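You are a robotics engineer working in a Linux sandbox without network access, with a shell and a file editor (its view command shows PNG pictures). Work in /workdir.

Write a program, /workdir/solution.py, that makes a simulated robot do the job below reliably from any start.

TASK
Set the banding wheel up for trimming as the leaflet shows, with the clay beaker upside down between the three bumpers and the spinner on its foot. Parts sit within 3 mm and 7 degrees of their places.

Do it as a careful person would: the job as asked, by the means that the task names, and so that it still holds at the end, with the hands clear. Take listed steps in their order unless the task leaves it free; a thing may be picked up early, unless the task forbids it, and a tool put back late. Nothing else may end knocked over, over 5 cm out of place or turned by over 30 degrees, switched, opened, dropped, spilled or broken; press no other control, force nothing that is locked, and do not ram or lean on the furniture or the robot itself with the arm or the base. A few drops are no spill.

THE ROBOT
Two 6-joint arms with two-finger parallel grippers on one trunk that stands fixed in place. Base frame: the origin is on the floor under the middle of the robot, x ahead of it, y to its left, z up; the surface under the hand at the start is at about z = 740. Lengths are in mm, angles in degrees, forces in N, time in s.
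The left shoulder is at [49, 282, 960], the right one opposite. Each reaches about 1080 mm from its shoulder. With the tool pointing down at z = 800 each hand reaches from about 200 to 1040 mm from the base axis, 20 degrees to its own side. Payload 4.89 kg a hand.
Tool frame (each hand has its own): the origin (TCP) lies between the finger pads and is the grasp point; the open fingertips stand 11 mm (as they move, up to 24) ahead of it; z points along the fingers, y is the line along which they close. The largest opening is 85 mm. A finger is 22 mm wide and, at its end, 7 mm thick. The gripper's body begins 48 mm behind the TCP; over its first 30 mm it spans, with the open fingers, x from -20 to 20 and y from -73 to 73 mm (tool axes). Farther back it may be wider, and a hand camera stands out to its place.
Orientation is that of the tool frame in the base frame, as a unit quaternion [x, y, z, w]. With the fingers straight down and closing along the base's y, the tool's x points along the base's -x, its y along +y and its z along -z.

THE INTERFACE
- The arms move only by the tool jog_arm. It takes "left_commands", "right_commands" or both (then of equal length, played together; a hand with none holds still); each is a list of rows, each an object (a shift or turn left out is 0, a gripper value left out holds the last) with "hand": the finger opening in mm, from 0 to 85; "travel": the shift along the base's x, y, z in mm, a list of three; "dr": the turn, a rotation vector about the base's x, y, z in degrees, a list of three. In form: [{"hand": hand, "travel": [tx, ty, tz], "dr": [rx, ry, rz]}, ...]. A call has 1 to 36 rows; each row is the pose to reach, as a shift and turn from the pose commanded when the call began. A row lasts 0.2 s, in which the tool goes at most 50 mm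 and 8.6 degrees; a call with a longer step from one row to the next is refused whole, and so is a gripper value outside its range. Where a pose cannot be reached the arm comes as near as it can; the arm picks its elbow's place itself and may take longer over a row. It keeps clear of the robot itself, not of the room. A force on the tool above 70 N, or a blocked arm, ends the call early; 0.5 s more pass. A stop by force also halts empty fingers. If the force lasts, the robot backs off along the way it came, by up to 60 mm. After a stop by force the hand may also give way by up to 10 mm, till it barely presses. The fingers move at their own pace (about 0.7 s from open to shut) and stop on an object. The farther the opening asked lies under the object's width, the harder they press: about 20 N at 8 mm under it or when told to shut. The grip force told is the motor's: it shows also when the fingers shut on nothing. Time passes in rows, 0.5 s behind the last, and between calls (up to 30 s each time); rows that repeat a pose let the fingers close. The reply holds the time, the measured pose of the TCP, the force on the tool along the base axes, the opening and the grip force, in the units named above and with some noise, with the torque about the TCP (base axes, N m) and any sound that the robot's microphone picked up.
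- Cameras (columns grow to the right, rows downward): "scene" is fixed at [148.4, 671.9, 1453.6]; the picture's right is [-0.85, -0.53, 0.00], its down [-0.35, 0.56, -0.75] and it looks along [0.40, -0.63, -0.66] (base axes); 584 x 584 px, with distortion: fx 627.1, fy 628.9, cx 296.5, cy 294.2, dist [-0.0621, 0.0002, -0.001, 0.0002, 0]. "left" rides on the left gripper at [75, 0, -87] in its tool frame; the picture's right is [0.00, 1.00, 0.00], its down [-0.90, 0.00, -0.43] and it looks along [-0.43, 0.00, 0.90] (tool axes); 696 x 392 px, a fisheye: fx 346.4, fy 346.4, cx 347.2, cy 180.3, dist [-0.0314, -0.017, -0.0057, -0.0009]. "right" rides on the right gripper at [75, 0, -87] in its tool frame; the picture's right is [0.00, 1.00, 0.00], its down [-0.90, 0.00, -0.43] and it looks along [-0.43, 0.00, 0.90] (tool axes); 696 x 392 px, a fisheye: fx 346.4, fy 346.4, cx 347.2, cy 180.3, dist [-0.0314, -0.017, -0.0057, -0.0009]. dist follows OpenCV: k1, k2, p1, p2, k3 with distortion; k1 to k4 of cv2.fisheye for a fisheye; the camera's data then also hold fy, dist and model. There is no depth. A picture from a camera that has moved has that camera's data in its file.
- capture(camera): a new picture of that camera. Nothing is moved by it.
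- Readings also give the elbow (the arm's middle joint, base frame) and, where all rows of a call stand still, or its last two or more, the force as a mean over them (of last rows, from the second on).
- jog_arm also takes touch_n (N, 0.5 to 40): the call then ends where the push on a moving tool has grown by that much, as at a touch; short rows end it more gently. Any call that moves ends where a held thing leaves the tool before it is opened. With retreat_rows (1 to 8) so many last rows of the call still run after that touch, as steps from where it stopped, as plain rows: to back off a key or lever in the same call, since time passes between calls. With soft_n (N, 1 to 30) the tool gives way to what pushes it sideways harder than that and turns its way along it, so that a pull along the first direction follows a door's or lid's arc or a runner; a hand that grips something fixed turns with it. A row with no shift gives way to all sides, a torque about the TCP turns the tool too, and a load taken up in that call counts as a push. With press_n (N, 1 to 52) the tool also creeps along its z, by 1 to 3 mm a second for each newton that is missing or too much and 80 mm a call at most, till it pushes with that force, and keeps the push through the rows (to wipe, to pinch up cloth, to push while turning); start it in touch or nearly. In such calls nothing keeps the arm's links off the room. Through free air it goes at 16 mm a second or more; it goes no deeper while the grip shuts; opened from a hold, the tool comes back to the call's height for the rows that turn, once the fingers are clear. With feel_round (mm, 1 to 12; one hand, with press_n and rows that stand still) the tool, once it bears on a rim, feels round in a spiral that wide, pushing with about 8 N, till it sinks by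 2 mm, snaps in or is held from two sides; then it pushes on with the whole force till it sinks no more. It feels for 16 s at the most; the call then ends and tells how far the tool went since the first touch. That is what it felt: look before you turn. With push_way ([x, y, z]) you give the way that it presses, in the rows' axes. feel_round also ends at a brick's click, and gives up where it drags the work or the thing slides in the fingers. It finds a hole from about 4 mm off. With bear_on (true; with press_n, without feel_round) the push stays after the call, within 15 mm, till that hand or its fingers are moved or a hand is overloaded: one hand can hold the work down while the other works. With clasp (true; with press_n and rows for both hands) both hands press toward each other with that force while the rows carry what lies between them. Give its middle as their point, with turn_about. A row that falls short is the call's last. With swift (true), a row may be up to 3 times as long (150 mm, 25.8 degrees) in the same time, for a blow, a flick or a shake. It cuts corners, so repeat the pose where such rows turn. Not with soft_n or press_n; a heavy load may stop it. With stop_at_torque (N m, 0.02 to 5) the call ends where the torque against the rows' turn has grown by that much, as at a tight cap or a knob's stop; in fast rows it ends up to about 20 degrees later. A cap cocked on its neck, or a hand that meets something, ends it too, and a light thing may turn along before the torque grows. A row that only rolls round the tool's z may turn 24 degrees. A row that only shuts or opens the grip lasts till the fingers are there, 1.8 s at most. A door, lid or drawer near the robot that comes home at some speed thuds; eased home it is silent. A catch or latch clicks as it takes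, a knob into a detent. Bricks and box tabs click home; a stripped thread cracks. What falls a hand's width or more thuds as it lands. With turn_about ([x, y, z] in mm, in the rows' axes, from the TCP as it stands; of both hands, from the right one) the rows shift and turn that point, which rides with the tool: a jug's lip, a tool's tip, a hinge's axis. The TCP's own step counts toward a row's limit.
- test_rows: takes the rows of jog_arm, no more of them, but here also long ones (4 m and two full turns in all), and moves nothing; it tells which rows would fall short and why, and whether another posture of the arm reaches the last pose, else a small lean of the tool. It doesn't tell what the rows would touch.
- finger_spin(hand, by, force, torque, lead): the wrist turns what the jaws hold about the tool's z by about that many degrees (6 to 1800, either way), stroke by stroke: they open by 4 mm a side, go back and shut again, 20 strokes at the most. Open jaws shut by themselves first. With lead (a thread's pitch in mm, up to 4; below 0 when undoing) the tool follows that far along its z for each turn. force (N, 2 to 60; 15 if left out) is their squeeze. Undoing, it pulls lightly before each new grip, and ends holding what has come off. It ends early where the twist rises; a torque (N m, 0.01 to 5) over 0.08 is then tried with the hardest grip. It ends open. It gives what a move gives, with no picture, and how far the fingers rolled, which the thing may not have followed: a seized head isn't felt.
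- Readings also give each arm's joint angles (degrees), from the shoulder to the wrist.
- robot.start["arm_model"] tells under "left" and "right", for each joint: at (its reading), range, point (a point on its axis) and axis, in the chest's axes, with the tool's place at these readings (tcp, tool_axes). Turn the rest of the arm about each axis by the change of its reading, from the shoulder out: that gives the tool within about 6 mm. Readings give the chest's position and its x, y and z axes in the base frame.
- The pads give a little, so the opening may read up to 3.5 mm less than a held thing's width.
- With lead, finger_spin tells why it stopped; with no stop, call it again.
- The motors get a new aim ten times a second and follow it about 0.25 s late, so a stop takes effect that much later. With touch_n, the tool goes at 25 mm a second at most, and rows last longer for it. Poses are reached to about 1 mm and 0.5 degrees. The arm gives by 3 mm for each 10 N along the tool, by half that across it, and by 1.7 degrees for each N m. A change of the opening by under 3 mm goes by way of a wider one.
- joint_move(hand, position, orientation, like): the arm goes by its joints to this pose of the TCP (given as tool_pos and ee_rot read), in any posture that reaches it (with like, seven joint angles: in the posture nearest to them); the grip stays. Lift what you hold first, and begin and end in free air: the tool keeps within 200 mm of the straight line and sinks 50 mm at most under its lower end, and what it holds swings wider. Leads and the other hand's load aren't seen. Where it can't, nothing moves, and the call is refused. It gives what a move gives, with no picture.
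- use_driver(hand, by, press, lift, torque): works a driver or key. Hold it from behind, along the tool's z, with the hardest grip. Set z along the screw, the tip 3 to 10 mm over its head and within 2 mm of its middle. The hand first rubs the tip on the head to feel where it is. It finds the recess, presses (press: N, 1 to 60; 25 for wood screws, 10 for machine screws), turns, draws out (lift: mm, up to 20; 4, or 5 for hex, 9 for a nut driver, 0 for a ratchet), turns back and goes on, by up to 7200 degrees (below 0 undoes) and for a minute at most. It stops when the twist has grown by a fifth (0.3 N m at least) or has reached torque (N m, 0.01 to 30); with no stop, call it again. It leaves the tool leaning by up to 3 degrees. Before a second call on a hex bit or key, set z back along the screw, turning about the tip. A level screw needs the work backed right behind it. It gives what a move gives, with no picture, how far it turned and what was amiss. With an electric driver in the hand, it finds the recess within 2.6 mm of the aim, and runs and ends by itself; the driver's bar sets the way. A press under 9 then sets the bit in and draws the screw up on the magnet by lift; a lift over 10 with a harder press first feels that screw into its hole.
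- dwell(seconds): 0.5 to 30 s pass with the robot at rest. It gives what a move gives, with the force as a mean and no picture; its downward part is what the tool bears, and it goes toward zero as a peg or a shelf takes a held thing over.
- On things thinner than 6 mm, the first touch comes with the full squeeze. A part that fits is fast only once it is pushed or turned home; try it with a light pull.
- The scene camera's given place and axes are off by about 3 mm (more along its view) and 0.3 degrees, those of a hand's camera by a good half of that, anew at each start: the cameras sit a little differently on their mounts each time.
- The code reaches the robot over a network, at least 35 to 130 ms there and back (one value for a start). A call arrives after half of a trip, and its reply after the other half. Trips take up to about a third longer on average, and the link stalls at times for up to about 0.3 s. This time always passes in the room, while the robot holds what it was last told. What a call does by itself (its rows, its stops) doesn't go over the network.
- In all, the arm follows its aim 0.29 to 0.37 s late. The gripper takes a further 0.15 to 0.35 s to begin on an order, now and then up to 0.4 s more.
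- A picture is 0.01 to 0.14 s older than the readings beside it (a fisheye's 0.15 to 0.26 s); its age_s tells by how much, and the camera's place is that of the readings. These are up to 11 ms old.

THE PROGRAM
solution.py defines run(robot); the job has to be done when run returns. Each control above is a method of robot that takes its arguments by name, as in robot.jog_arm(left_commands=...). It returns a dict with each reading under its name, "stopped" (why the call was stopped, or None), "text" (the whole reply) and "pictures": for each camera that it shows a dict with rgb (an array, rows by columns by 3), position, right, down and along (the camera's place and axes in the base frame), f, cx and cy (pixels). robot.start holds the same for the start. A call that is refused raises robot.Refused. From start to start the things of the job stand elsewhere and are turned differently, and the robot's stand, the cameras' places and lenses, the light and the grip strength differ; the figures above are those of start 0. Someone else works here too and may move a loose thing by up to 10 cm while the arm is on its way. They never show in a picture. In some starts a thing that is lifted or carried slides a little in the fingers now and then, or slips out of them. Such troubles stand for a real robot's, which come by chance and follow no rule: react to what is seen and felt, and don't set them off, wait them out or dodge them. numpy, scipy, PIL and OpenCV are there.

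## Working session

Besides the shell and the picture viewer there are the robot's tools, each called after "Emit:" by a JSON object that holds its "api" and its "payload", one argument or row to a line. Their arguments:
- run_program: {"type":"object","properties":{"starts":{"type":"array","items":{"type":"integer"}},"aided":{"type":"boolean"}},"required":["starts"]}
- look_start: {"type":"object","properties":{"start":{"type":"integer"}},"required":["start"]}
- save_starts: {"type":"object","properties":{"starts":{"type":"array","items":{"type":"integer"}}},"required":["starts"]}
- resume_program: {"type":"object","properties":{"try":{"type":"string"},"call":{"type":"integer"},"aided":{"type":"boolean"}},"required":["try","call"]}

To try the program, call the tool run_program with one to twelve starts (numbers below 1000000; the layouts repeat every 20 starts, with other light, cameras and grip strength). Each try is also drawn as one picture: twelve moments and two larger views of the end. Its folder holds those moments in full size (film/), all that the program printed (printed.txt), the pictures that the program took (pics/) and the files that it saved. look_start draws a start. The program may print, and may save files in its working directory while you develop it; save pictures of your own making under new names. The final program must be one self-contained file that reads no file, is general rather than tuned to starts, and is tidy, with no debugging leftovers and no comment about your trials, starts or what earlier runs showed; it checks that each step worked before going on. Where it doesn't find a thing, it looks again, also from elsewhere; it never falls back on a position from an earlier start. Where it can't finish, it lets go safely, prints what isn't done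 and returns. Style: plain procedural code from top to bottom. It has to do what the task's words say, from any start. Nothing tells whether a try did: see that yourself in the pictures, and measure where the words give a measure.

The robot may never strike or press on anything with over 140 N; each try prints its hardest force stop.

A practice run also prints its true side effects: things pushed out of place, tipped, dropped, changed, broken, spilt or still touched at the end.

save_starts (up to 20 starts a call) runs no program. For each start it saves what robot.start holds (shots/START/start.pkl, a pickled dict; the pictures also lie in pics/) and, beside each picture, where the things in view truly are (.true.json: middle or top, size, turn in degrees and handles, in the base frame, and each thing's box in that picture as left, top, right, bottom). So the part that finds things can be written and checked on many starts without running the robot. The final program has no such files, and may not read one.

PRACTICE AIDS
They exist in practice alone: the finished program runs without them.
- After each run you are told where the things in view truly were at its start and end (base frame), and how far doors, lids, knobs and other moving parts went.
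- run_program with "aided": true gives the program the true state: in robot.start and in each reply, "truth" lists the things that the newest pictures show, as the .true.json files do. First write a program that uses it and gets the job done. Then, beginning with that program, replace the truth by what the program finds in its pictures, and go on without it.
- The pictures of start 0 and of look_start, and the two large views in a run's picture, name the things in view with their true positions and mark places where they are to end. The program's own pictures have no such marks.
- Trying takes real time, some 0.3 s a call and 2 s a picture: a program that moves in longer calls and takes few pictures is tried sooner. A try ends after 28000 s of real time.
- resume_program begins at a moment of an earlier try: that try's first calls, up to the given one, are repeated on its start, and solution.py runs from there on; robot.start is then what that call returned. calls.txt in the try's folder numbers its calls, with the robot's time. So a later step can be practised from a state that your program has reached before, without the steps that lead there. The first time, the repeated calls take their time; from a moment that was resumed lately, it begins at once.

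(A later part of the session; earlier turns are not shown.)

```bash
cd /workdir && cat src/f_handling.py
```

```text
# ---------------------------------------------------------------- picking up

# How a part is gripped from above: (width between the pads, opening, fingertips above its foot).
GRIP = {"pan": (43, 62, 11), "bearing": (32, 50, 3), "head": (53.5, 60, 20), "pin": (12, 30, 12),
        "bat": (59.5, 77, 1), "post": (14, 32, 12), "bumper": (28, 46, 3), "beaker": (56, 76, 42),
        "spinner": (31, 48, 5.5)}
# Where the bulky parts are gripped: (distance from the axis, its angle to the closing line's normal, yaws).
HANDLES = {"pan": (0, 0, range(0, 180, 15)), "head": (11.5, 0, THIRDS), "bat": (47.7, 90, range(0, 360, 15))}


def with_corner_at(point, yaw, pitch, width):
    """The tool pose in which the lowest edge of the shut fingertips lies at this point."""
    tool = tool_at(point, yaw, pitch)
    return shifted(tool, -tool[:3, :3] @ (11 * np.sign(pitch), 0, fingertip(width)))


def is_upright(part):
    return part["name"] in BULKY or tilt_of(part["pose"]) < 10


def grasps(part, tipping):
    """Tool poses in which a part may be gripped as it rests; with tipping, so that it can be stood up."""
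    name, pose = part["name"], part["pose"]
    width, _, rise = GRIP[name]
    tilt, footward = tilt_of(pose), np.degrees(np.arctan2(-pose[1, 2], -pose[0, 2]))
    if name in BULKY:
        distance, angle, yaws = HANDLES[name]
        return [pose @ with_corner_at(distance * heading(yaw) + rise * UP, yaw + angle + flip, 0, width)
                for yaw in yaws for flip in (0, 180)]
    if is_upright(part):
        return [with_corner_at(pose[:3, 3] + rise * UP - 4 * np.sign(pitch) * heading(yaw), yaw, pitch, width)
                for yaw in range(0, 360, 15) for pitch in (0, -20)]
    floor, point = lowest(name, pose) + 1.5, waist(name, pose)
    if tilt > 135:
        # One that stands on its head is gripped with a leaning hand, so that it can be laid down.
        return [with_corner_at((*point[:2], max(point[2] - 9, floor)), yaw, 40 * tipping, width)
                for yaw in range(0, 360, 15)]
    if tipping and tilt > 58:
        # The hand leans one way now and the other way once the part stands; the camera's side may sink less.
        options = []
        for side, final_lean in ((1, 55), (-1, 35)):
            point = apply(pose, (0, 0, 3 + 15 * (name == "beaker") + 22 * np.sin(np.radians(final_lean))))
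            across = np.sin(np.radians(tilt)) * UP + np.cos(np.radians(tilt)) * heading(footward)
            point = point - across * min(14, (point[2] - floor) / across[2])
            options.append(with_corner_at(point, footward + 90 - 90 * side, side * (tilt - final_lean), width))
        return options
    heights = [max(point[2] - max(6, RADIUS[name] / 2), floor)] + [point[2] - 0.2] * (name in SQUAT)
    return [with_corner_at((*point[:2], z), footward + flip, 0, width)
            for z in heights for flip in ((0,) if tipping and tilt > 36 else (0, 180))]


def rated_grasps(job, part, tipping, parts):
    """(cost, hand, number in the list of grasps) for the grasps that have room, the best first."""
    opening = GRIP[part["name"]][1]
    rated = []
    for hand in SIDE:
        detour = 0.03 * max(0, -SIDE[hand] * part["pose"][1, 3]) + 4 * (hand != job["hand"])
        for number, tool in enumerate(grasps(part, tipping)):
            rated.append((awkwardness(job, hand, tool, opening, parts) + detour, hand, number))
    return sorted(entry for entry in rated if entry[0] < np.inf)


def grip_cost(job, part, tipping, parts):
    return min(rated_grasps(job, part, tipping, parts), default=(np.inf,))[0]


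def nearest(poses, pose):
    return min(poses, key=lambda other: np.linalg.norm((other - pose) * (100, 100, 100, 1)))


def align(job, hand, goal, point, tolerance):
    """Shift the tool until a point of it lies, seen from above, where it does in the goal pose.

    The arm ignores shifts under a millimetre, so each is made on the way up and down again.
    """
    for _ in range(3):
        tool = tool_of(job, hand)
        miss = apply(goal, point) - apply(tool, point)
        if np.hypot(*miss[:2]) < tolerance and abs(miss[2]) < 1.2:
            break
        move(job, hand, [shifted(tool, miss + 3 * UP), shifted(tool, miss)], rest=1)


def lose(part, reason):
    """Give up what is known of a part's pose, and with it the step in hand."""
    part["score"] = 0.0
    raise RuntimeError(reason)


def choose_grasp(job, part, tipping, seats):
    """The hand and the tool pose with which to grip a part, if possible so that it can reach one of these seats.

    The more setbacks there have been, the more the choice is varied.
    """
    options, others, opening = grasps(part, tipping), but(job, part), GRIP[part["name"]][1]
    chance, rated = np.random.default_rng(job["setbacks"]), []
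    for cost, hand, number in rated_grasps(job, part, tipping, others):
        tool_on_part = inverse(part["pose"]) @ options[number]
        serves = any(awkwardness(job, hand, seat @ tool_on_part, opening, others) < 45 for seat in seats)
        rated.append((not serves, cost + 3 * job["setbacks"] * chance.random(), hand, number))
    for _, _, hand, number in sorted(rated)[:8]:
        if in_reach(job, hand, options[number]):
            return hand, options[number]
    lose(part, f"the {part['name']} is out of the fingers' reach")


def pick(job, part, tipping=False, seats=()):
    """Grip a part and lift it clear."""
    name = part["name"]
    width, opening, _ = GRIP[name]
    hand, grasp = choose_grasp(job, part, tipping, seats)
    top = 2 * middle(name, part["pose"])[2] - lowest(name, part["pose"])
    lift = top + 18 - apply(grasp, gripper_points(opening))[:, 2].min()
    way = part["pose"][:3, 2] if name in BULKY else UP
    travel(job, hand, raised(job, hand, shifted(grasp, lift * way), opening, but(job, part), 3), opening)
    for reach in (9, 3):
        if not confirm(job, part, [look(job, hand)], reach):
            lose(part, f"the {name} is not where it was")
        grasp = nearest(grasps(part, tipping), grasp)
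        hover = shifted(grasp, lift * way)
        if np.linalg.norm((hover - tool_of(job, hand)) * (50, 50, 50, 1)) < 2.5:
            break
        move(job, hand, [hover], step=12)
    if move(job, hand, [grasp], step=5, touch=6) and tool_of(job, hand)[2, 3] > grasp[2, 3] + 2.5:
        lose(part, f"the fingers met something on their way down to the {name}")
    if confirm(job, part, [look(job, hand)], 2):
        grasp = nearest(grasps(part, tipping), grasp)
    align(job, hand, grasp, (0, 0, 20), 1.0)
    set_fingers(job, hand, width - 8 if name == "beaker" else 0)
    if not width - 4 < gap_of(job, hand) < width + 3:
        set_fingers(job, hand, opening)
        lose(part, f"the fingers did not close on the {name}")
    held = inverse(tool_of(job, hand)) @ part["pose"]
    if name != "bat":
        held = shifted(held, (0, -middle(name, held)[1], 0))
    job["hold"] = {"hand": hand, "part": part, "pose": held, "gap": gap_of(job, hand), "origin": part["pose"]}
    part["done"] = False
    move(job, hand, [shifted(tool_of(job, hand), 24 * way)], step=8, rest=0)
    track(job, look(job, hand))


def track(job, view):
    """Bring the held part's pose in the fingers up to date from a picture: it may have slid, or swung."""
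    hold, tool = job["hold"], view["tool"]
    part, axes = hold["part"], view["tool"][:3, :3]
    name, pose = part["name"], tool @ hold["pose"]
    spin = 1 if name in HOLES else 0
    starts = [pose]
    for first in (-6, 1.5, 6):
        starts.append(best_of([view], name, np.array([shifted(pose, -(first + i / 2) * UP) for i in range(10)]))[0])
    fits = [fit_pose([view], name, start, (0.5, 0.5, 0.1, 0.3, 0.5, spin), axes=axes) for start in starts]
    if max(score for _, score in fits) < (0.25 if name == "pin" else 0.55):
        tried = []
        for pitch in (0,) if name in SQUAT else range(-30, 31, 6):
            turned = tool @ pose_at((0, 0, 18), (0, pitch, 0)) @ pose_at((0, 0, -18)) @ hold["pose"]
            tried.append(best_of([view], name, slid(turned, 9, 1, axes.T[[0, 2]] * ((0.5,), (1,)))))
        for start, _ in sorted(tried, key=lambda entry: -entry[1])[:3]:
            fits.append(fit_pose([view], name, start, (1, 0.5, 2, 1, 1 if name in SQUAT else 4, 2 * spin), axes=axes))
    # The larger a change, the more plainly it has to show.
    changes = [np.linalg.norm((fit - pose) * (0, 0, 30, 1)) + 5 * (i > 0) for i, (fit, _) in enumerate(fits)]
    pose, score = fits[np.argmax([score - 0.015 * change for (_, score), change in zip(fits, changes)])]
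    part["pose"], part["score"], hold["pose"] = pose, max(score, 0.01), inverse(tool) @ pose


# ---------------------------------------------------------------- putting down

def seat_cost(job, seat):
    """How awkward it is for the hand to bring what it holds into this pose."""
    hold = job["hold"]
    part = hold["part"]
    return awkwardness(job, hold["hand"], seat @ inverse(hold["pose"]), GRIP[part["name"]][1], but(job, part))


def open_spots(job, part, hand, margin, wish):
    """Some places on the bare table with this much room round the part, near the wished one and farther off."""
    name = part["name"]
    area = job["maps"]["amid"] & ~near(~job["maps"]["bare"] | ~free_of(but(job, part)), RADIUS[name] + margin)
    area &= ~disc(wheel(job)[0]["pose"][:3, 3], RADIUS["pan"] + RADIUS[name] + (25 if name in BULKY else 55))
    area &= (job["maps"]["from tall"] > RADIUS[name] + 60) & (MAP_X[:, None] > 300)
    area &= disc(SHOULDER[hand], 820) & ~disc(SHOULDER[hand], 330)
    places = sorted(table_grid(TABLE)[::10, ::10][area[::10, ::10]], key=lambda place: flat_distance(place, wish))
    return [places[i] for i in (0, 3, 8, 16, 30, 50, 80, 120, 180) if i < len(places)]


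def let_go(job):
    """Open the fingers and draw them straight up."""
    hold, job["hold"] = job["hold"], None
    hand, part = hold["hand"], hold["part"]
    tool = tool_of(job, hand)
    part["pose"] = tool @ hold["pose"]
    set_fingers(job, hand, GRIP[part["name"]][1])
    move(job, hand, [shifted(tool, 20 * UP)], step=7, rest=0)
    move(job, hand, [shifted(tool, 55 * UP)], opening=GRIP[part["name"]][1])


def rated_spots(job, pose, wish):
    """(cost, pose) for putting the held part down at the tilt of this pose, on the roomiest spots that will do.

    One that is left lying is to lie handy for tipping up.  Leaning fingers may reach the table just before the part.
    """
    hold = job["hold"]
    part, name, rated = hold["part"], hold["part"]["name"], []
    pose = shifted(pose, -np.array([*middle(name, pose)[:2], lowest(name, pose)]))
    flat = pose_at((0, 0, 0), 90 * tilt_axis(pose))
    flat = shifted(flat, RADIUS[name] * UP - middle(name, flat))
    for margin in (60, 40, 22, 8):
        for place in open_spots(job, part, hold["hand"], margin, wish):
            for yaw in range(0, 360, 30):
                spot_pose = upright(place, TABLE, yaw)
                cost = seat_cost(job, shifted(spot_pose @ pose, 6 * UP)) + 0.02 * flat_distance(place, wish)
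                if tilt_of(pose) > 61 and cost < np.inf:
                    cost += 2 * min(99, grip_cost(job, {"name": name, "pose": spot_pose @ flat}, True, but(job, part)))
                rated.append((cost, spot_pose @ pose))
        rated = sorted((entry for entry in rated if entry[0] < np.inf), key=lambda entry: entry[0])
        if rated and rated[0][0] < 150:
            break
    return rated


def table_seat(job, wish):
    """A free spot of the table for the held part, as upright as the grip allows; or else where it came from."""
    hold = job["hold"]
    hanging = DOWN @ hold["pose"]
    tilt = tilt_of(hanging)
    for righting in (tilt, min(tilt, 30), 0) if hold["part"]["name"] in SQUAT and tilt < 75 else (tilt, 0):
        for _, seat in rated_spots(job, pose_at((0, 0, 0), -righting * tilt_axis(hanging)) @ hanging, wish)[:3]:
            if in_reach(job, hold["hand"], seat @ inverse(hold["pose"])):
                return seat
    return hold["origin"]


def set_down(job, wish):
    """Put the held part on the table, near the wished place."""
    hold, seat = job["hold"], table_seat(job, wish)
    hand, part = hold["hand"], hold["part"]
    travel(job, hand, shifted(seat @ inverse(hold["pose"]), 25 * UP))
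    track(job, look(job, hand))
    tool = seat @ inverse(hold["pose"])
    move(job, hand, [shifted(tool, 12 * UP)], step=8, rest=1)
    if not move(job, hand, [shifted(tool, -16 * UP)], step=1.5, touch=2.5):
        raise RuntimeError(f"the {part['name']} did not reach the table")
    let_go(job)
    part["pose"] = seat
    if not (is_upright(part) and confirm(job, part, [look(job, hand)], 5)):
        inspect(job, part)
    if seat is hold["origin"]:
        raise RuntimeError(f"there is no free spot for the {part['name']}")


# ---------------------------------------------------------------- building up the wheel

# How play in a seat is used, as a share of its distance from the wheel's axis:
# the bumpers leave the beaker more room, and the spinner comes nearer to the axis.
OUTWARD = {"bumper": 0.016, "spinner": -0.5}


def insert(job):
    """Bring the held part into its seat; it is let go only once it has sunk in."""
    hold = job["hold"]
    hand, part = hold["hand"], hold["part"]
    name = part["name"]
    base, depth = mounted(job, SEATS[name][0])[0], SEATS[name][4]
    seat = min(free_seats(job, name), key=lambda seat: seat_cost(job, seat))
    if seat_cost(job, seat) == np.inf:
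        raise RuntimeError(f"there is no room to seat the {name} in this grip")
    travel(job, hand, shifted(seat, (depth + 16) * UP) @ inverse(hold["pose"]))
    for attempt in range(5):
        view = look(job, hand)
        track(job, view)
        if name not in BULKY and not confirm(job, base, [view], 3):
            raise RuntimeError(f"the {base['name']} is not where it was")
        seat = nearest(free_seats(job, name), seat)
        if name in OUTWARD:
            seat = shifted(seat, OUTWARD[name] * (seat - mounted(job, "bat")[0]["pose"])[:3, 3] * (1, 1, 0))
        feeler = (0.7 if name in SLENDER else 1.3) * (attempt > 1) * heading(yaw_of(base["pose"]) + 120 * attempt)
        aim = shifted(seat, feeler + (depth + 3) * UP) @ inverse(hold["pose"])
        if move(job, hand, [aim], step=5, touch=8):
            raise RuntimeError(f"the {name} met something above its seat")
        align(job, hand, aim, hold["pose"][:3, 3], 0.5)
        for force in (4,) if name == "beaker" else (4, 10):
            tool = tool_of(job, hand)
            above = (tool @ hold["pose"])[2, 3] - seat[2, 3]
            move(job, hand, [shifted(tool, -(above + 5) * UP)], step=2.5, touch=force)
            above = (tool_of(job, hand) @ hold["pose"])[2, 3] - seat[2, 3]
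            if above < 1.5 or above > depth - 0.8:
                break
        if -4 < above < 1.5:
            if name in ("beaker", "spinner"):
                align(job, hand, shifted(seat, (above + 0.4) * UP) @ inverse(hold["pose"]), hold["pose"][:3, 3], 0.6)
            let_go(job)
            part["pose"] = seat
            return
        move(job, hand, [shifted(tool_of(job, hand), (depth + 16 - above) * UP)], step=8)
    raise RuntimeError(f"the {name} does not go into its seat")


def fit_part(job, part):
    """One step of the leaflet: fetch a part, seat it and see that it sits there."""
    name = part["name"]
    pick(job, part, seats=free_seats(job, name))
    insert(job)
    hand, centre = job["hand"], middle(name, part["pose"])
    seen = confirm(job, part, [look(job, hand)], 2) and (name not in SLENDER or part["score"] > SURE)
    seen = seen or confirm(job, part, look_at(job, hand, centre, 150 + RADIUS[name], (-45, 45)), 2)
    if not seen or not in_seat(job, part):
        lose(part, f"the {name} does not show in its seat")
    part["done"] = True


def relocate(job, part):
    """Move a part to a free spot of the table, and stand it up on the way if there is room for that."""
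    tipping = not is_upright(part) and grip_cost(job, part, True, but(job, part)) < 42
    pick(job, part, tipping)
    set_down(job, part["pose"][:3, 3])


def room_from_wheel(job, part):
    centre = middle(part["name"], part["pose"])
    return flat_distance(centre, wheel(job)[0]["pose"][:3, 3]) - RADIUS["pan"] - RADIUS[part["name"]]


def crowds_wheel(job, part):
    """Whether a loose part is where the wheel is going to grow, or would be hard to grip beside it."""
    room = room_from_wheel(job, part)
    if not 3 < room < 70:
        return room <= 3
    coming = [{"name": name, "pose": shifted(wheel(job)[0]["pose"], rise * UP)}
              for name, rise in (("pan", 20), ("head", 62), ("bat", 94)) if STAGES.index(name) < stage(part)]
    now, then = [grip_cost(job, part, False, but(job, part) + more) for more in ([], coming)]
    return then > max(now + 3, 20)


def take_down(job):
    """Take the wheel apart from the top, up to the next bulky part, to get at what has fallen in."""
    for part in wheel(job)[:0:-1]:
        relocate(job, part)
        if part["name"] in BULKY:
            break


def make_room(job, part):
    """Move away what keeps the fingers from a part."""
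    if grip_cost(job, part, False, wheel(job)) < np.inf:
        relocate(job, min((other for other in but(job, part) if not other["done"]), key=lambda other: flat_distance(
            middle(other["name"], other["pose"]), middle(part["name"], part["pose"])) - RADIUS[other["name"]]))
    elif room_from_wheel(job, part) < 70 and len(wheel(job)) > 1:
        take_down(job)
    else:
        lose(part, f"there is no room to grip the {part['name']}")


def next_step(job):
    """Do what is most pressing: look, search, clear the way, or fit the part that is due."""
    built, waiting = wheel(job), loose(job)
    lost = [part for part in built[:2] + waiting if part["score"] == 0]
    if not job["reviewed"] and not (lost and lost[0]["done"]):
        review(job, hand_for(job, (waiting or built)[0]["pose"][:3, 3]))
    elif lost:
        if not search(job, lost[0]):
            if lost[0]["done"] or len(built) == 1:
                raise RuntimeError(f"the {lost[0]['name']} is not to be found")
            take_down(job)
    elif stage(built[-1]) > stage(waiting[0]):
        relocate(job, built[-1])
    else:
        due = [part for part in waiting if part["name"] == waiting[0]["name"]]
        astray = [part for part in waiting if not is_upright(part) or stage(part) > stage(due[0]) and crowds_wheel(job, part)]
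        part = min(astray or due, key=lambda part: (room_from_wheel(job, part) > 3,
                                                    hand_for(job, part["pose"][:3, 3]) != job["hand"],
                                                    room_from_wheel(job, part)))
        if grip_cost(job, part, False, but(job, part)) == np.inf:
            make_room(job, part)
        elif astray:
            relocate(job, part)
        else:
            fit_part(job, part)
        job["reviewed"] = bool(loose(job)) and loose(job)[0]["name"] not in BULKY


def recover(job):
    """After a mishap: lift the hand clear, and put down what it holds."""
    hand = job["hand"]
    if hand:
        tool = tool_of(job, hand)
        if not job["hold"] and gap_of(job, hand) < 25:
            set_fingers(job, hand, 30)
        move(job, hand, [shifted(tool, np.clip(TABLE + 200 - tool[2, 3], 1, 70) * UP)], step=12)
    if job["hold"]:
        set_down(job, BETWEEN_HANDS)


def attempt(job, action):
    """Carry out an action, once the last mishap is cleared up; returns whether that went without another."""
    try:
        if job["upset"]:
            recover(job)
            job["upset"] = False
        action(job)
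    except (RuntimeError, job["robot"].Refused) as trouble:
        print("Setback:", trouble)
        job.update(upset=True, reviewed=False, setbacks=job["setbacks"] + 1)
    return not job["upset"]


def run(robot):
    job = {"robot": robot, "state": robot.start, "mount": {}, "white": {}, "maps": None, "parts": [],
           "hand": None, "hold": None, "reviewed": False, "upset": False, "setbacks": 0}
    most_built = 0
    for _ in range(150):
        attempt(job, next_step if job["parts"] else survey)
        if len(wheel(job)) > most_built:
            most_built, job["setbacks"] = len(wheel(job)), 0
        complete = job["reviewed"] and not loose(job)
        if complete or job["setbacks"] > 10:
            break
    for _ in range(3):
        if attempt(job, park):
            break
    missing = ", ".join(part["name"] for part in loose(job))
    print("The wheel is set up." if complete else "Not done: " + (missing or "the wheel could not be looked over"))
```

```bash
cd /workdir && cat src/d_motion.py; cat dev/find.py dev/findall.sh; cat dev/data.py; cat dev/tail.py
```

```text
# ---------------------------------------------------------------- moving and looking

# Where each arm's first two axes cross, and how far its two long links may span.
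SHOULDER = {"left": np.array([60.0, 420.0, 960.0]), "right": np.array([60.0, -420.0, 960.0])}
FULL_STRETCH = 810
SIDE = {"left": 1, "right": -1}
DOWN = pose_at((0, 0, 0), (0, 180, 0))
WIDE_OPEN = 85
LOOKOUT = TABLE + 310
BETWEEN_HANDS = (520, 0)


def tool_at(position, yaw=0.0, pitch=0.0):
    """A tool pose; with a pitch the fingers lean toward the yaw's heading, away from the camera."""
    return pose_at(position, (0, 0, yaw)) @ pose_at((0, 0, 0), (0, -pitch, 0)) @ DOWN


def tool_of(job, hand):
    pose = pose_at(job["state"][hand + "_tool_pos"])
    pose[:3, :3] = Rotation.from_quat(job["state"][hand + "_ee_rot"]).as_matrix()
    return pose


def gap_of(job, hand):
    return job["state"][hand + "_finger_gap"]


def bearing_of(hand, point):
    """The direction of the arm when its wrist, which stands 133 mm off the arm's plane, is over a point."""
    aside = SIDE[hand] * np.arcsin(133 / max(134, flat_distance(point, SHOULDER[hand])))
    return np.degrees(np.arctan2(point[1] - SHOULDER[hand][1], point[0] - SHOULDER[hand][0]) + aside)


def wrist_joints(hand, tool):
    """The middles of the wrist's three joints, from the hand back to the forearm."""
    wrist = apply(tool, (0, 0, -242))
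    across = heading(bearing_of(hand, wrist) + 90)
    inward = np.cross(across, tool[:3, 2])
    joint = wrist + 100 * inward / np.linalg.norm(inward)
    return wrist, joint, joint + 127 * SIDE[hand] * across


def stretch(hand, tool):
    return np.linalg.norm(wrist_joints(hand, tool)[2] - SHOULDER[hand])


def roll_of(hand, tool):
    """How far the wrist is rolled from its middle in this pose."""
    wrist = apply(tool, (0, 0, -242))
    return wrap(np.degrees(np.arctan2(-tool[0, 1], tool[1, 1])) - bearing_of(hand, wrist))


def between(hand, start, goal, step):
    """Poses from one to another in steps that a row allows, rolling the wrist the way that it can go."""
    yaws = [roll_of(hand, pose) + bearing_of(hand, apply(pose, (0, 0, -242))) for pose in (start, goal)]
    first, last = [Rotation.from_euler("z", -yaw, degrees=True) * Rotation.from_matrix(pose[:3, :3])
                   for yaw, pose in zip(yaws, (start, goal))]
    lean, shift = (last * first.inv()).as_rotvec(degrees=True), goal[:3, 3] - start[:3, 3]
    count = int(max(np.linalg.norm(shift) / step, np.hypot(np.linalg.norm(lean), yaws[1] - yaws[0]) / 7.5)) + 1
    return [pose_at(start[:3, 3] + t * shift, (0, 0, yaws[0] + t * (yaws[1] - yaws[0]))) @
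            pose_at((0, 0, 0), t * lean) @ pose_at((0, 0, 0), first.as_rotvec(degrees=True))
            for t in np.arange(1, count + 1) / count]


def rows_to(start, poses):
    return [{"travel": (pose[:3, 3] - start[:3, 3]).tolist(),
             "dr": Rotation.from_matrix(pose[:3, :3] @ start[:3, :3].T).as_rotvec(degrees=True).tolist()}
            for pose in poses]


def move(job, hand, goals, opening=None, step=42, rest=2, touch=None):
    """Take the tool through these poses.  With touch (N) it stops at a push; returns whether it did."""
    path = [tool_of(job, hand)]
    for goal in goals:
        path += between(hand, path[-1], goal, step)
    path = path[1:]
    while path:
        count = len(path) if len(path) <= 22 else 18
        poses, path = path[:count], path[count:]
        rows = rows_to(tool_of(job, hand), poses + poses[-1:] * (2 if path else rest))
        if opening is not None:
            rows = [dict(row, hand=opening) for row in rows]
        options = {"touch_n": touch} if touch else {}
        job["state"] = job["robot"].jog_arm(**{hand + "_commands": rows}, **options)
        check_hold(job, hand)
        if job["state"]["stopped"] and touch:
            return True
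        miss = tool_of(job, hand) - poses[-1]
        if job["state"]["stopped"] or np.linalg.norm(miss[:3, 3]) > 20 or np.abs(miss[:3, :3]).max() > 0.1:
            raise RuntimeError(f"the {hand} hand did not get where it was sent: {job['state']['stopped']}")
    return False


def check_hold(job, hand):
    hold = job["hold"]
    if hold and hold["hand"] == hand and gap_of(job, hand) < hold["gap"] - 3:
        part = hold["part"]
        part["pose"], part["score"], job["hold"] = tool_of(job, hand) @ hold["pose"], 0.0, None
        raise RuntimeError(f"the {part['name']} slipped out of the fingers")


def set_fingers(job, hand, opening):
    job["state"] = job["robot"].jog_arm(**{hand + "_commands": [{"hand": opening}] * 3})


def in_reach(job, hand, goal):
    start = tool_of(job, hand)
    above = between(hand, start, shifted(goal, 50 * UP), 400)[::-6][::-1]
    reply = job["robot"].test_rows(**{hand + "_commands": rows_to(start, above + [goal])})
    return "fall short" not in reply["text"]


def snapshot(job, hand):
    return job["robot"].capture(camera=hand)["pictures"][hand], tool_of(job, hand), gap_of(job, hand)


def look(job, hand):
    return make_view(*snapshot(job, hand), job["mount"][hand], job["white"][hand])


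# ---------------------------------------------------------------- keeping clear of things

def gripper_points(opening):
    """Points on the gripper, its wrist and its camera, in the tool frame."""
    points = []
    for first, last in gripper_blocks(opening) + [[(-62, 32, -28, 28), (-120, 32, -28, 28)]]:
        for z, x, a, b in np.linspace(first, last, 5):
            points += [(px, py, z) for px in np.linspace(-x, x, 4) for py in np.linspace(a, b, 2 + int(abs(b - a) / 12))]
    points = np.array(points)
    points[-5 * 4 * 6:, 0] += 70
    return np.vstack([points] + [arc(45, z, circle(16))[:, :3] for z in (-85, -130, -180)])


def wrist_points(hand, tool):
    """Points on the underside of the arm's wrist."""
    return np.vstack([arc(50, centre[2] - 55, circle(12), centre)[:, :3] for centre in wrist_joints(hand, tool)])


def room_from_tall(job, points):
    """Tall things are known by their foot; the leaflet leans back from it."""
    return on_map(job["maps"]["from tall"], points) + 0.25 * (points[:, 2] - TABLE) + 100 * (points[:, 2] > TABLE + 300)


def clearance(job, hand, tool, opening, parts):
    """How much room (20 at most) the hand has as it comes down to this pose among these parts."""
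    points = np.vstack([apply(tool, gripper_points(opening)), wrist_points(hand, tool)])
    room = min(20, room_from_tall(job, points).min(), 10 * (points[:, 2].min() - TABLE))
    low = points[points[:, 2] < BOARD_TOP + 0.5]
    if len(low):
        room = min(room, on_map(job["maps"]["from board"], low).min())
    points = np.vstack([points + lift * UP for lift in (0, 20, 40, 60)])
    for part in parts:
        close = points[np.linalg.norm(points - middle(part["name"], part["pose"]), axis=1) < RADIUS[part["name"]] + 50]
        if len(close):
            room = min(room, -depth_in(part["name"], apply(inverse(part["pose"]), close)).max())
    return room


def awkwardness(job, hand, tool, opening, parts):
    """The cost of a tool pose: little room, a far rolled or leaning wrist, a long reach."""
    roll, lean, reach = abs(roll_of(hand, tool)), 180 - tilt_of(tool), stretch(hand, shifted(tool, 70 * UP))
    if roll > 160 or lean > 62 or not 200 < reach < FULL_STRETCH + 5:
        return np.inf
    room = clearance(job, hand, tool, opening, parts)
    if room < 0:
        return np.inf
    strain = 0.1 * max(0, reach - 750) + 4 * max(0, reach - FULL_STRETCH + 5)
    return max(0, 15 - room) + 4 * max(0, 3 - room) + 0.03 * roll + 0.4 * lean + strain


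def raised(job, hand, tool, opening, parts, room=12):
    """A tool pose, lifted as far as it takes to have room all round."""
    for lift in range(0, 120, 10):
        if clearance(job, hand, shifted(tool, lift * UP), opening, parts) > room:
            break
    return shifted(tool, lift * UP)


def travel(job, hand, goal, opening=None):
    """Go to a pose over the top of everything on the way, with the other hand out of the way."""
    if job["hand"] != hand:
        park(job)
        job["hand"] = hand
    start, hold = tool_of(job, hand), job["hold"]
    body = gripper_points(WIDE_OPEN if opening == WIDE_OPEN else gap_of(job, hand))
    if hold:
        name = hold["part"]["name"]
        body = np.vstack([body] + [apply(hold["pose"], arc(r, z, circle(16))[:, :3]) for r, z in PROFILE[name]])
    routes = []
    for back in (0, 60, 120):
        corners = [shifted(pose, (-back * (pose[0, 3] > 600), 0, 0)) for pose in (start, goal)]
        poses = [start] + between(hand, start, corners[0], 15) + between(hand, *corners, 15) + between(hand, corners[1], goal, 15)
        swept = np.vstack([np.vstack([apply(pose, body), wrist_points(hand, pose)]) - pose[2, 3] * UP for pose in poses])
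        height = TABLE + HEIGHT["stand"] + 10 - swept[:, 2].min()
        for part in job["parts"]:
            centre = middle(part["name"], part["pose"])
            over = np.hypot(*(swept - centre).T[:2]) < RADIUS[part["name"]] + 35
            if over.any() and not (hold and part is hold["part"]):
                height = max(height, 2 * centre[2] - lowest(part["name"], part["pose"]) + 14 - swept[over, 2].min())
        height = max(height, min(start[2, 3], goal[2, 3]))
        excess = max(stretch(hand, shifted(pose, max(0, height - pose[2, 3]) * UP)) for pose in corners) - FULL_STRETCH
        merit = min(10, room_from_tall(job, swept + height * UP).min()) - 0.02 * back - max(0, excess)
        routes.append((merit, height, corners, back))
    _, height, corners, back = max(routes, key=lambda route: route[0])
    poses = [start, *corners, goal] if back else [start, goal]
    goals = [shifted(pose, max(0, height - pose[2, 3]) * UP) for pose in poses]
    if opening is not None and start[2, 3] < height - 20:
        move(job, hand, goals[:1], rest=0)
        goals = goals[1:]
    move(job, hand, goals, opening, step=32 if hold else 45)
    if np.linalg.norm((tool_of(job, hand) - goal)[:3, 3]) > 2 and move(job, hand, [goal], step=10, touch=10):
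        raise RuntimeError(f"the {hand} hand met something on its way down")


def park(job):
    """Bring the hand that worked last up and out to its own side."""
    hand = job["hand"]
    if hand and job["maps"]:
        travel(job, hand, tool_at((430, 520 * SIDE[hand], LOOKOUT)), None if job["hold"] else WIDE_OPEN)
        job["hand"] = None
from data import *
cv2.setNumThreads(1)
k=int(sys.argv[1]); RS=sorted(glob.glob('/workdir/runs/'+sys.argv[2]+'*')) if len(sys.argv)>2 else RUNS
for r in RS[k::2]:
    L,V,M=survey_views(r); V=V[:12]; L=L[:12]
    T={}
    for e in L:
        for t in e['truth']:
            if t['name'] in NAMES: T[NAMES[t['name']],tuple(t['centre'])]=t
    t0=time.time(); s=''; parts,maps=take_stock(V)
    for n in COUNT:
        s+=' '+n[:4]+':'; F=[q for q in parts if q['name']==n]
        for q in F:
            p=q['pose']
            d,t=min([(np.linalg.norm(middle(n,p)-c),t) for (m,c),t in T.items() if m==n],key=lambda x:x[0])
            ok=d<2.5 and abs(tilt_of(p)-t['tilt'])<8 and (n not in HOLES or abs(wrap(yaw_of(p)-t['yaw']-90,120))<2)
            s+=('%d'%(q['score']*100))+('' if ok else '(d%d t%d/%d)'%(d,tilt_of(p),t['tilt']))+','
        if len(F)<COUNT[n]: s+='MISSING'
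    print(r[-7:],'%ds'%(time.time()-t0),s,flush=True)
    im=np.zeros(maps['bare'].shape+(3,),np.uint8); im[maps['bare']]=200; im[maps['board']]=(200,120,0); im[maps['tall']]=(200,0,0)
    for q in parts: im[disc(middle(q['name'],q['pose']),RADIUS[q['name']])]=(0,80,255)
    cv2.imwrite('/tmp/map_%s.png'%r.split('start')[1],cv2.resize(im[::-1,::-1,::-1],None,fx=.5,fy=.5,interpolation=cv2.INTER_AREA))
cd /workdir/dev; export OMP_NUM_THREADS=1; rm -f /tmp/map_*.png; (python3 find.py 0 $1 > /tmp/f0.txt 2>&1 & python3 find.py 1 $1 > /tmp/f1.txt 2>&1; wait); cat /tmp/f0.txt /tmp/f1.txt
python3 -c "
from data import *
tile([np.array(Image.open(f)) for f in sorted(glob.glob('/tmp/map_*.png'),key=lambda f:int(f[9:-4]))],5)"
import sys, json, glob, os, time, pickle, numpy as np, cv2
from PIL import Image
from scipy.spatial.transform import Rotation
np.set_printoptions(suppress=True,linewidth=200,precision=2)
def module(files=None):
    g={}
    for f in sorted(glob.glob('/workdir/src/*.py')): exec(compile(open(f).read(),f,'exec'),g)
    return g
G=module()
globals().update({k:v for k,v in G.items() if not k.startswith('__')})
NAMES={'wheel stand':'stand','splash pan':'pan','thrust bearing':'bearing','banding wheel head':'head','wheel bat':'bat','bat pin':'pin','centring post':'post','rubber bumper':'bumper','clay beaker':'beaker','trimming spinner':'spinner'}
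NOM=pose_at((75.13,-0.03,-87.57),(-19.99,-20,88.37))
def loadpic(f):
    c=json.load(open(f[:-4]+'.json')); c['rgb']=np.array(Image.open(f).convert('RGB')); return c
def toolpose(p,q):
    T=np.eye(4); T[:3,:3]=Rotation.from_quat(q).as_matrix(); T[:3,3]=p; return T
def entries(run):
    log=json.load(open(run+'/log.json')) if os.path.exists(run+'/log.json') else [json.loads(l) for l in open(run+'/log.jsonl')]
    fs=[f for f in sorted(glob.glob(run+'/pics/*.png'),key=lambda f:int(os.path.basename(f).split('_')[0])) if not os.path.basename(f).startswith('000') and 'scene' not in f]
    for e,f in zip(log,fs): e['file']=f
    return log
def view_of(e,mount=None,white=None):
    pic=loadpic(e['file'])
    if mount is None: mount=np.array(e['mount']) if 'mount' in e else NOM
    if white is None and e.get('white') is not None: white=np.array(e['white'],np.float32)
    v=make_view(pic,toolpose(e['pos'],e['quat']),e['gap'],mount,white); v['e']=e; v['rgb']=pic['rgb']
    return v
def tpose(t):
    n=NAMES[t['name']]; c=np.array(t['centre'],float)
    if t['tilt']<10: return upright(c,round(c[2]-HEIGHT[n]/2+0.01) if abs(c[2]-HEIGHT[n]/2-740)>1 else 740,t['yaw']+90)
    return None
def draw(view,things,s=1,others=(),img=None,col=(255,0,255)):
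    im=cv2.resize(view['rgb'].astype(np.uint8),None,fx=s,fy=s,interpolation=cv2.INTER_CUBIC) if img is None else img
    for n,p in things:
        uv,_=in_picture(view,p,visible_edges(view,n,p,others))
        for u in uv[sample(view['clear'],uv)>0.99]:
            x,y=np.round((u+0.5)*s-0.5).astype(int)
            if 0<=y<im.shape[0]-1 and 0<=x<im.shape[1]-1: im[y:y+1+(s>2),x:x+1+(s>2)]=col
    return im
def crop(view,im,P,half,s):
    u=(project(view,np.array(P,float))+0.5)*s; h=int(half*s)
    im=np.pad(im,((h,h),(h,h),(0,0))); x,y=np.clip(u.astype(int),0,[im.shape[1]-2*h,im.shape[0]-2*h])
    return im[y:y+2*h,x:x+2*h][::-1,::-1]
def tile(ims,cols,f='/tmp/a.png'):
    h=max(i.shape[0] for i in ims)+2; w=max(i.shape[1] for i in ims)+2
    W=np.zeros((h*((len(ims)+cols-1)//cols),w*cols,3),np.uint8)
    for k,i in enumerate(ims): W[k//cols*h:k//cols*h+i.shape[0],k%cols*w:k%cols*w+i.shape[1]]=i
    Image.fromarray(W).save(f)
RUNS=sorted(glob.glob('/workdir/runs/009_*')+glob.glob('/workdir/runs/010_*')+['/workdir/runs/012_start4'])

def survey_views(r):
    L=[e for e in entries(r) if e['tag']=='survey']; M={}
    for h in('left','right'): M[h]=fit_mount([view_of(e) for e in L if e['hand']==h],NOM)[0]
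    return L,[view_of(e,M[e['hand']]) for e in L],M
def job_at(run,n):
    run='/workdir/runs/'+run; L=entries(run); f=run+'/maps.pkl'
    if not os.path.exists(f): pickle.dump(take_stock(survey_views(run)[1][:12])[1],open(f,'wb'))
    e=L[n]
    return L,{'maps':pickle.load(open(f,'rb')),'hand':e['hand'],'hold':None,'parts':[dict(name=p[0],pose=np.array(p[1]),score=p[2],done=p[3]) for p in e['parts']]}
def verbose_locate():
    f=G['locate']
    def g(views,name,place,levels,others=()):
        p,s=f(views,name,place,levels,others); print('   locate',place,levels,'->',None if p is None else (middle(name,p).round(1),round(tilt_of(p))),round(s,2)); return p,s
    G['locate']=g


# ======== development wrapper (not part of the final program)
import json as _json, time as _time, traceback as _tb, sys as _sys
cv2.setNumThreads(1)
_D={'log':[],'truth':None,'depth':0,'job':None}
_N={'wheel stand':'stand','splash pan':'pan','thrust bearing':'bearing','banding wheel head':'head','wheel bat':'bat','bat pin':'pin','centring post':'post','rubber bumper':'bumper','clay beaker':'beaker','trimming spinner':'spinner'}
_out=open('trace.txt','w')
def _p(*a):
    j=_D['job']; print('%6.1f'%(j['state']['clock'] if j else 0),' '*_D['depth'],*a,file=_out,flush=True)
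def _r(x,n=1): return np.round(np.asarray(x,float),n).tolist()
def _err(part):
    T=[t for t in _D['truth'] or [] if _N.get(t['name'])==part['name']]
    m=middle(part['name'],part['pose']); s='%s@%s t%.0f s%.2f'%(part['name'],_r(m),tilt_of(part['pose']),part['score'])
    if T:
        t=min(T,key=lambda t:np.linalg.norm(m-t['centre'])); s+=' ERR%s T%s'%(_r(m-t['centre']),t['tilt'])
        if part['name'] in HOLES: s+=' dyaw%.1f'%wrap(yaw_of(part['pose'])-t['yaw']-90,120)
    return s
def snapshot(job,hand):
    r=job['robot'].capture(camera=hand); _D['truth']=r.get('truth'); st=job['state']
    f=_sys._getframe(1); tag=f.f_code.co_name; tag='survey' if tag=='sweep' else f.f_back.f_code.co_name
    e=dict(tag=tag,hand=hand,pos=st[hand+'_tool_pos'],quat=st[hand+'_ee_rot'],gap=st[hand+'_finger_gap'],truth=r.get('truth'),clock=st['clock'],
           parts=[(p['name'],_r(p['pose'],5),p['score'],p.get('done')) for p in job['parts']])
    if job['hold']: e['held']=[i for i,p in enumerate(job['parts']) if p is job['hold']['part']][0]; e['heldpose']=_r(job['hold']['pose'],5)
    if hand in job['white']: e['mount']=_r(job['mount'][hand],6); e['white']=_r(job['white'][hand],2)
    _D['log'].append(e); _D['n']=len(_D['log'])-1
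    with open('log.jsonl','a') as o: o.write(_json.dumps(e)+'\n')
    return r['pictures'][hand],tool_of(job,hand),gap_of(job,hand)
def _wrap(name,before=None,after=None):
    f=globals()[name]
    def g(*a,**k):
        if before: _p(name,before(*a,**k))
        _D['depth']+=1
        try: r=f(*a,**k)
        except Exception as e:
            if _D.get('exc') is not e: _D['exc']=e; _p('!!',name,repr(e))
            raise
        finally: _D['depth']-=1
        if after:
            s=after(r,*a,**k)
            if s: _p(name+':',s)
        return r
    globals()[name]=g
def _mv(r,job,hand,goals,opening=None,step=42,rest=2,touch=None):
    st=job['state']
    if 'out of reach' in st['text']: return 'SHORT '+st['text'].split('out of reach')[1].split('\n')[0][:200]
    if (touch and (r or touch!=10)) or st['stopped']:
        h=job['hold']; t=tool_of(job,hand)
        return 'touch=%s -> %s at %s foot %s F%s gap %s %s'%(touch,r,_r(t[:3,3]),_r((t@h['pose'])[:3,3],2) if h else '',st[hand+'_contact_force'],st[hand+'_finger_gap'],(st['stopped'] or '')[:60])
_wrap('move',None,_mv)
_wrap('travel',lambda job,hand,goal,opening=None:'%s %s roll %.0f lean %.0f'%(hand,_r(goal[:3,3],0),roll_of(hand,goal),180-tilt_of(goal)))
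for _n in ('fit_part','relocate','make_room'): _wrap(_n,lambda job,part:'======== '+part['name']+' cpu %.0f'%_time.process_time())
for _n in ('pick','inspect','search'): _wrap(_n,lambda job,part,*a,**k:_err(part),lambda r,job,part,*a,**k:str(r or '')+' '+_err(part))
for _n in ('set_down','insert','recover','let_go','take_down','review','sweep'): _wrap(_n,lambda *a,**k:'')
_wrap('confirm',None,lambda r,job,part,views,reach:'#%d %s '%(_D['n'],r)+_err(part))
_wrap('spot',None,lambda r,job,part,*a:'#%d %s '%(_D['n'],r)+_err(part))
_wrap('track',None,lambda r,job,view:'#%d '%_D['n']+_err(job['hold']['part'])+' in hand %s axis %s gap %s'%(_r(job['hold']['pose'][:3,3],2),_r(np.degrees(job['hold']['pose'][:2,2])),gap_of(job,job['hold']['hand'])))
_wrap('align',None,lambda r,job,hand,goal,point,tol:str(_r(apply(goal,point)-apply(tool_of(job,hand),point),2))+' aim '+str(_r(apply(goal,point),2)))
_wrap('rated_grasps',None,lambda r,job,part,t,*a:'score' in part and part['name']+' tip=%s '%t+str([(round(float(c),1),h[0],n) for c,h,n in r[:2]]))
_wrap('in_reach',None,lambda r,*a:'' if r else 'NO')
def _sv(job): _D['job']=job; return ''
_wrap('survey',_sv,lambda r,job:'\n'+'\n'.join('      '+_err(p) for p in job['parts']))
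_run=run
def run(robot):
    try: _run(robot)
    except Exception:
        _p(_tb.format_exc()); print(_tb.format_exc()[-600:])
_LIMIT=1500
_attempt=attempt
def attempt(job,action):
    if job['state']['clock']>_LIMIT: raise TimeoutError('practice time limit')
    return _attempt(job,action)
```

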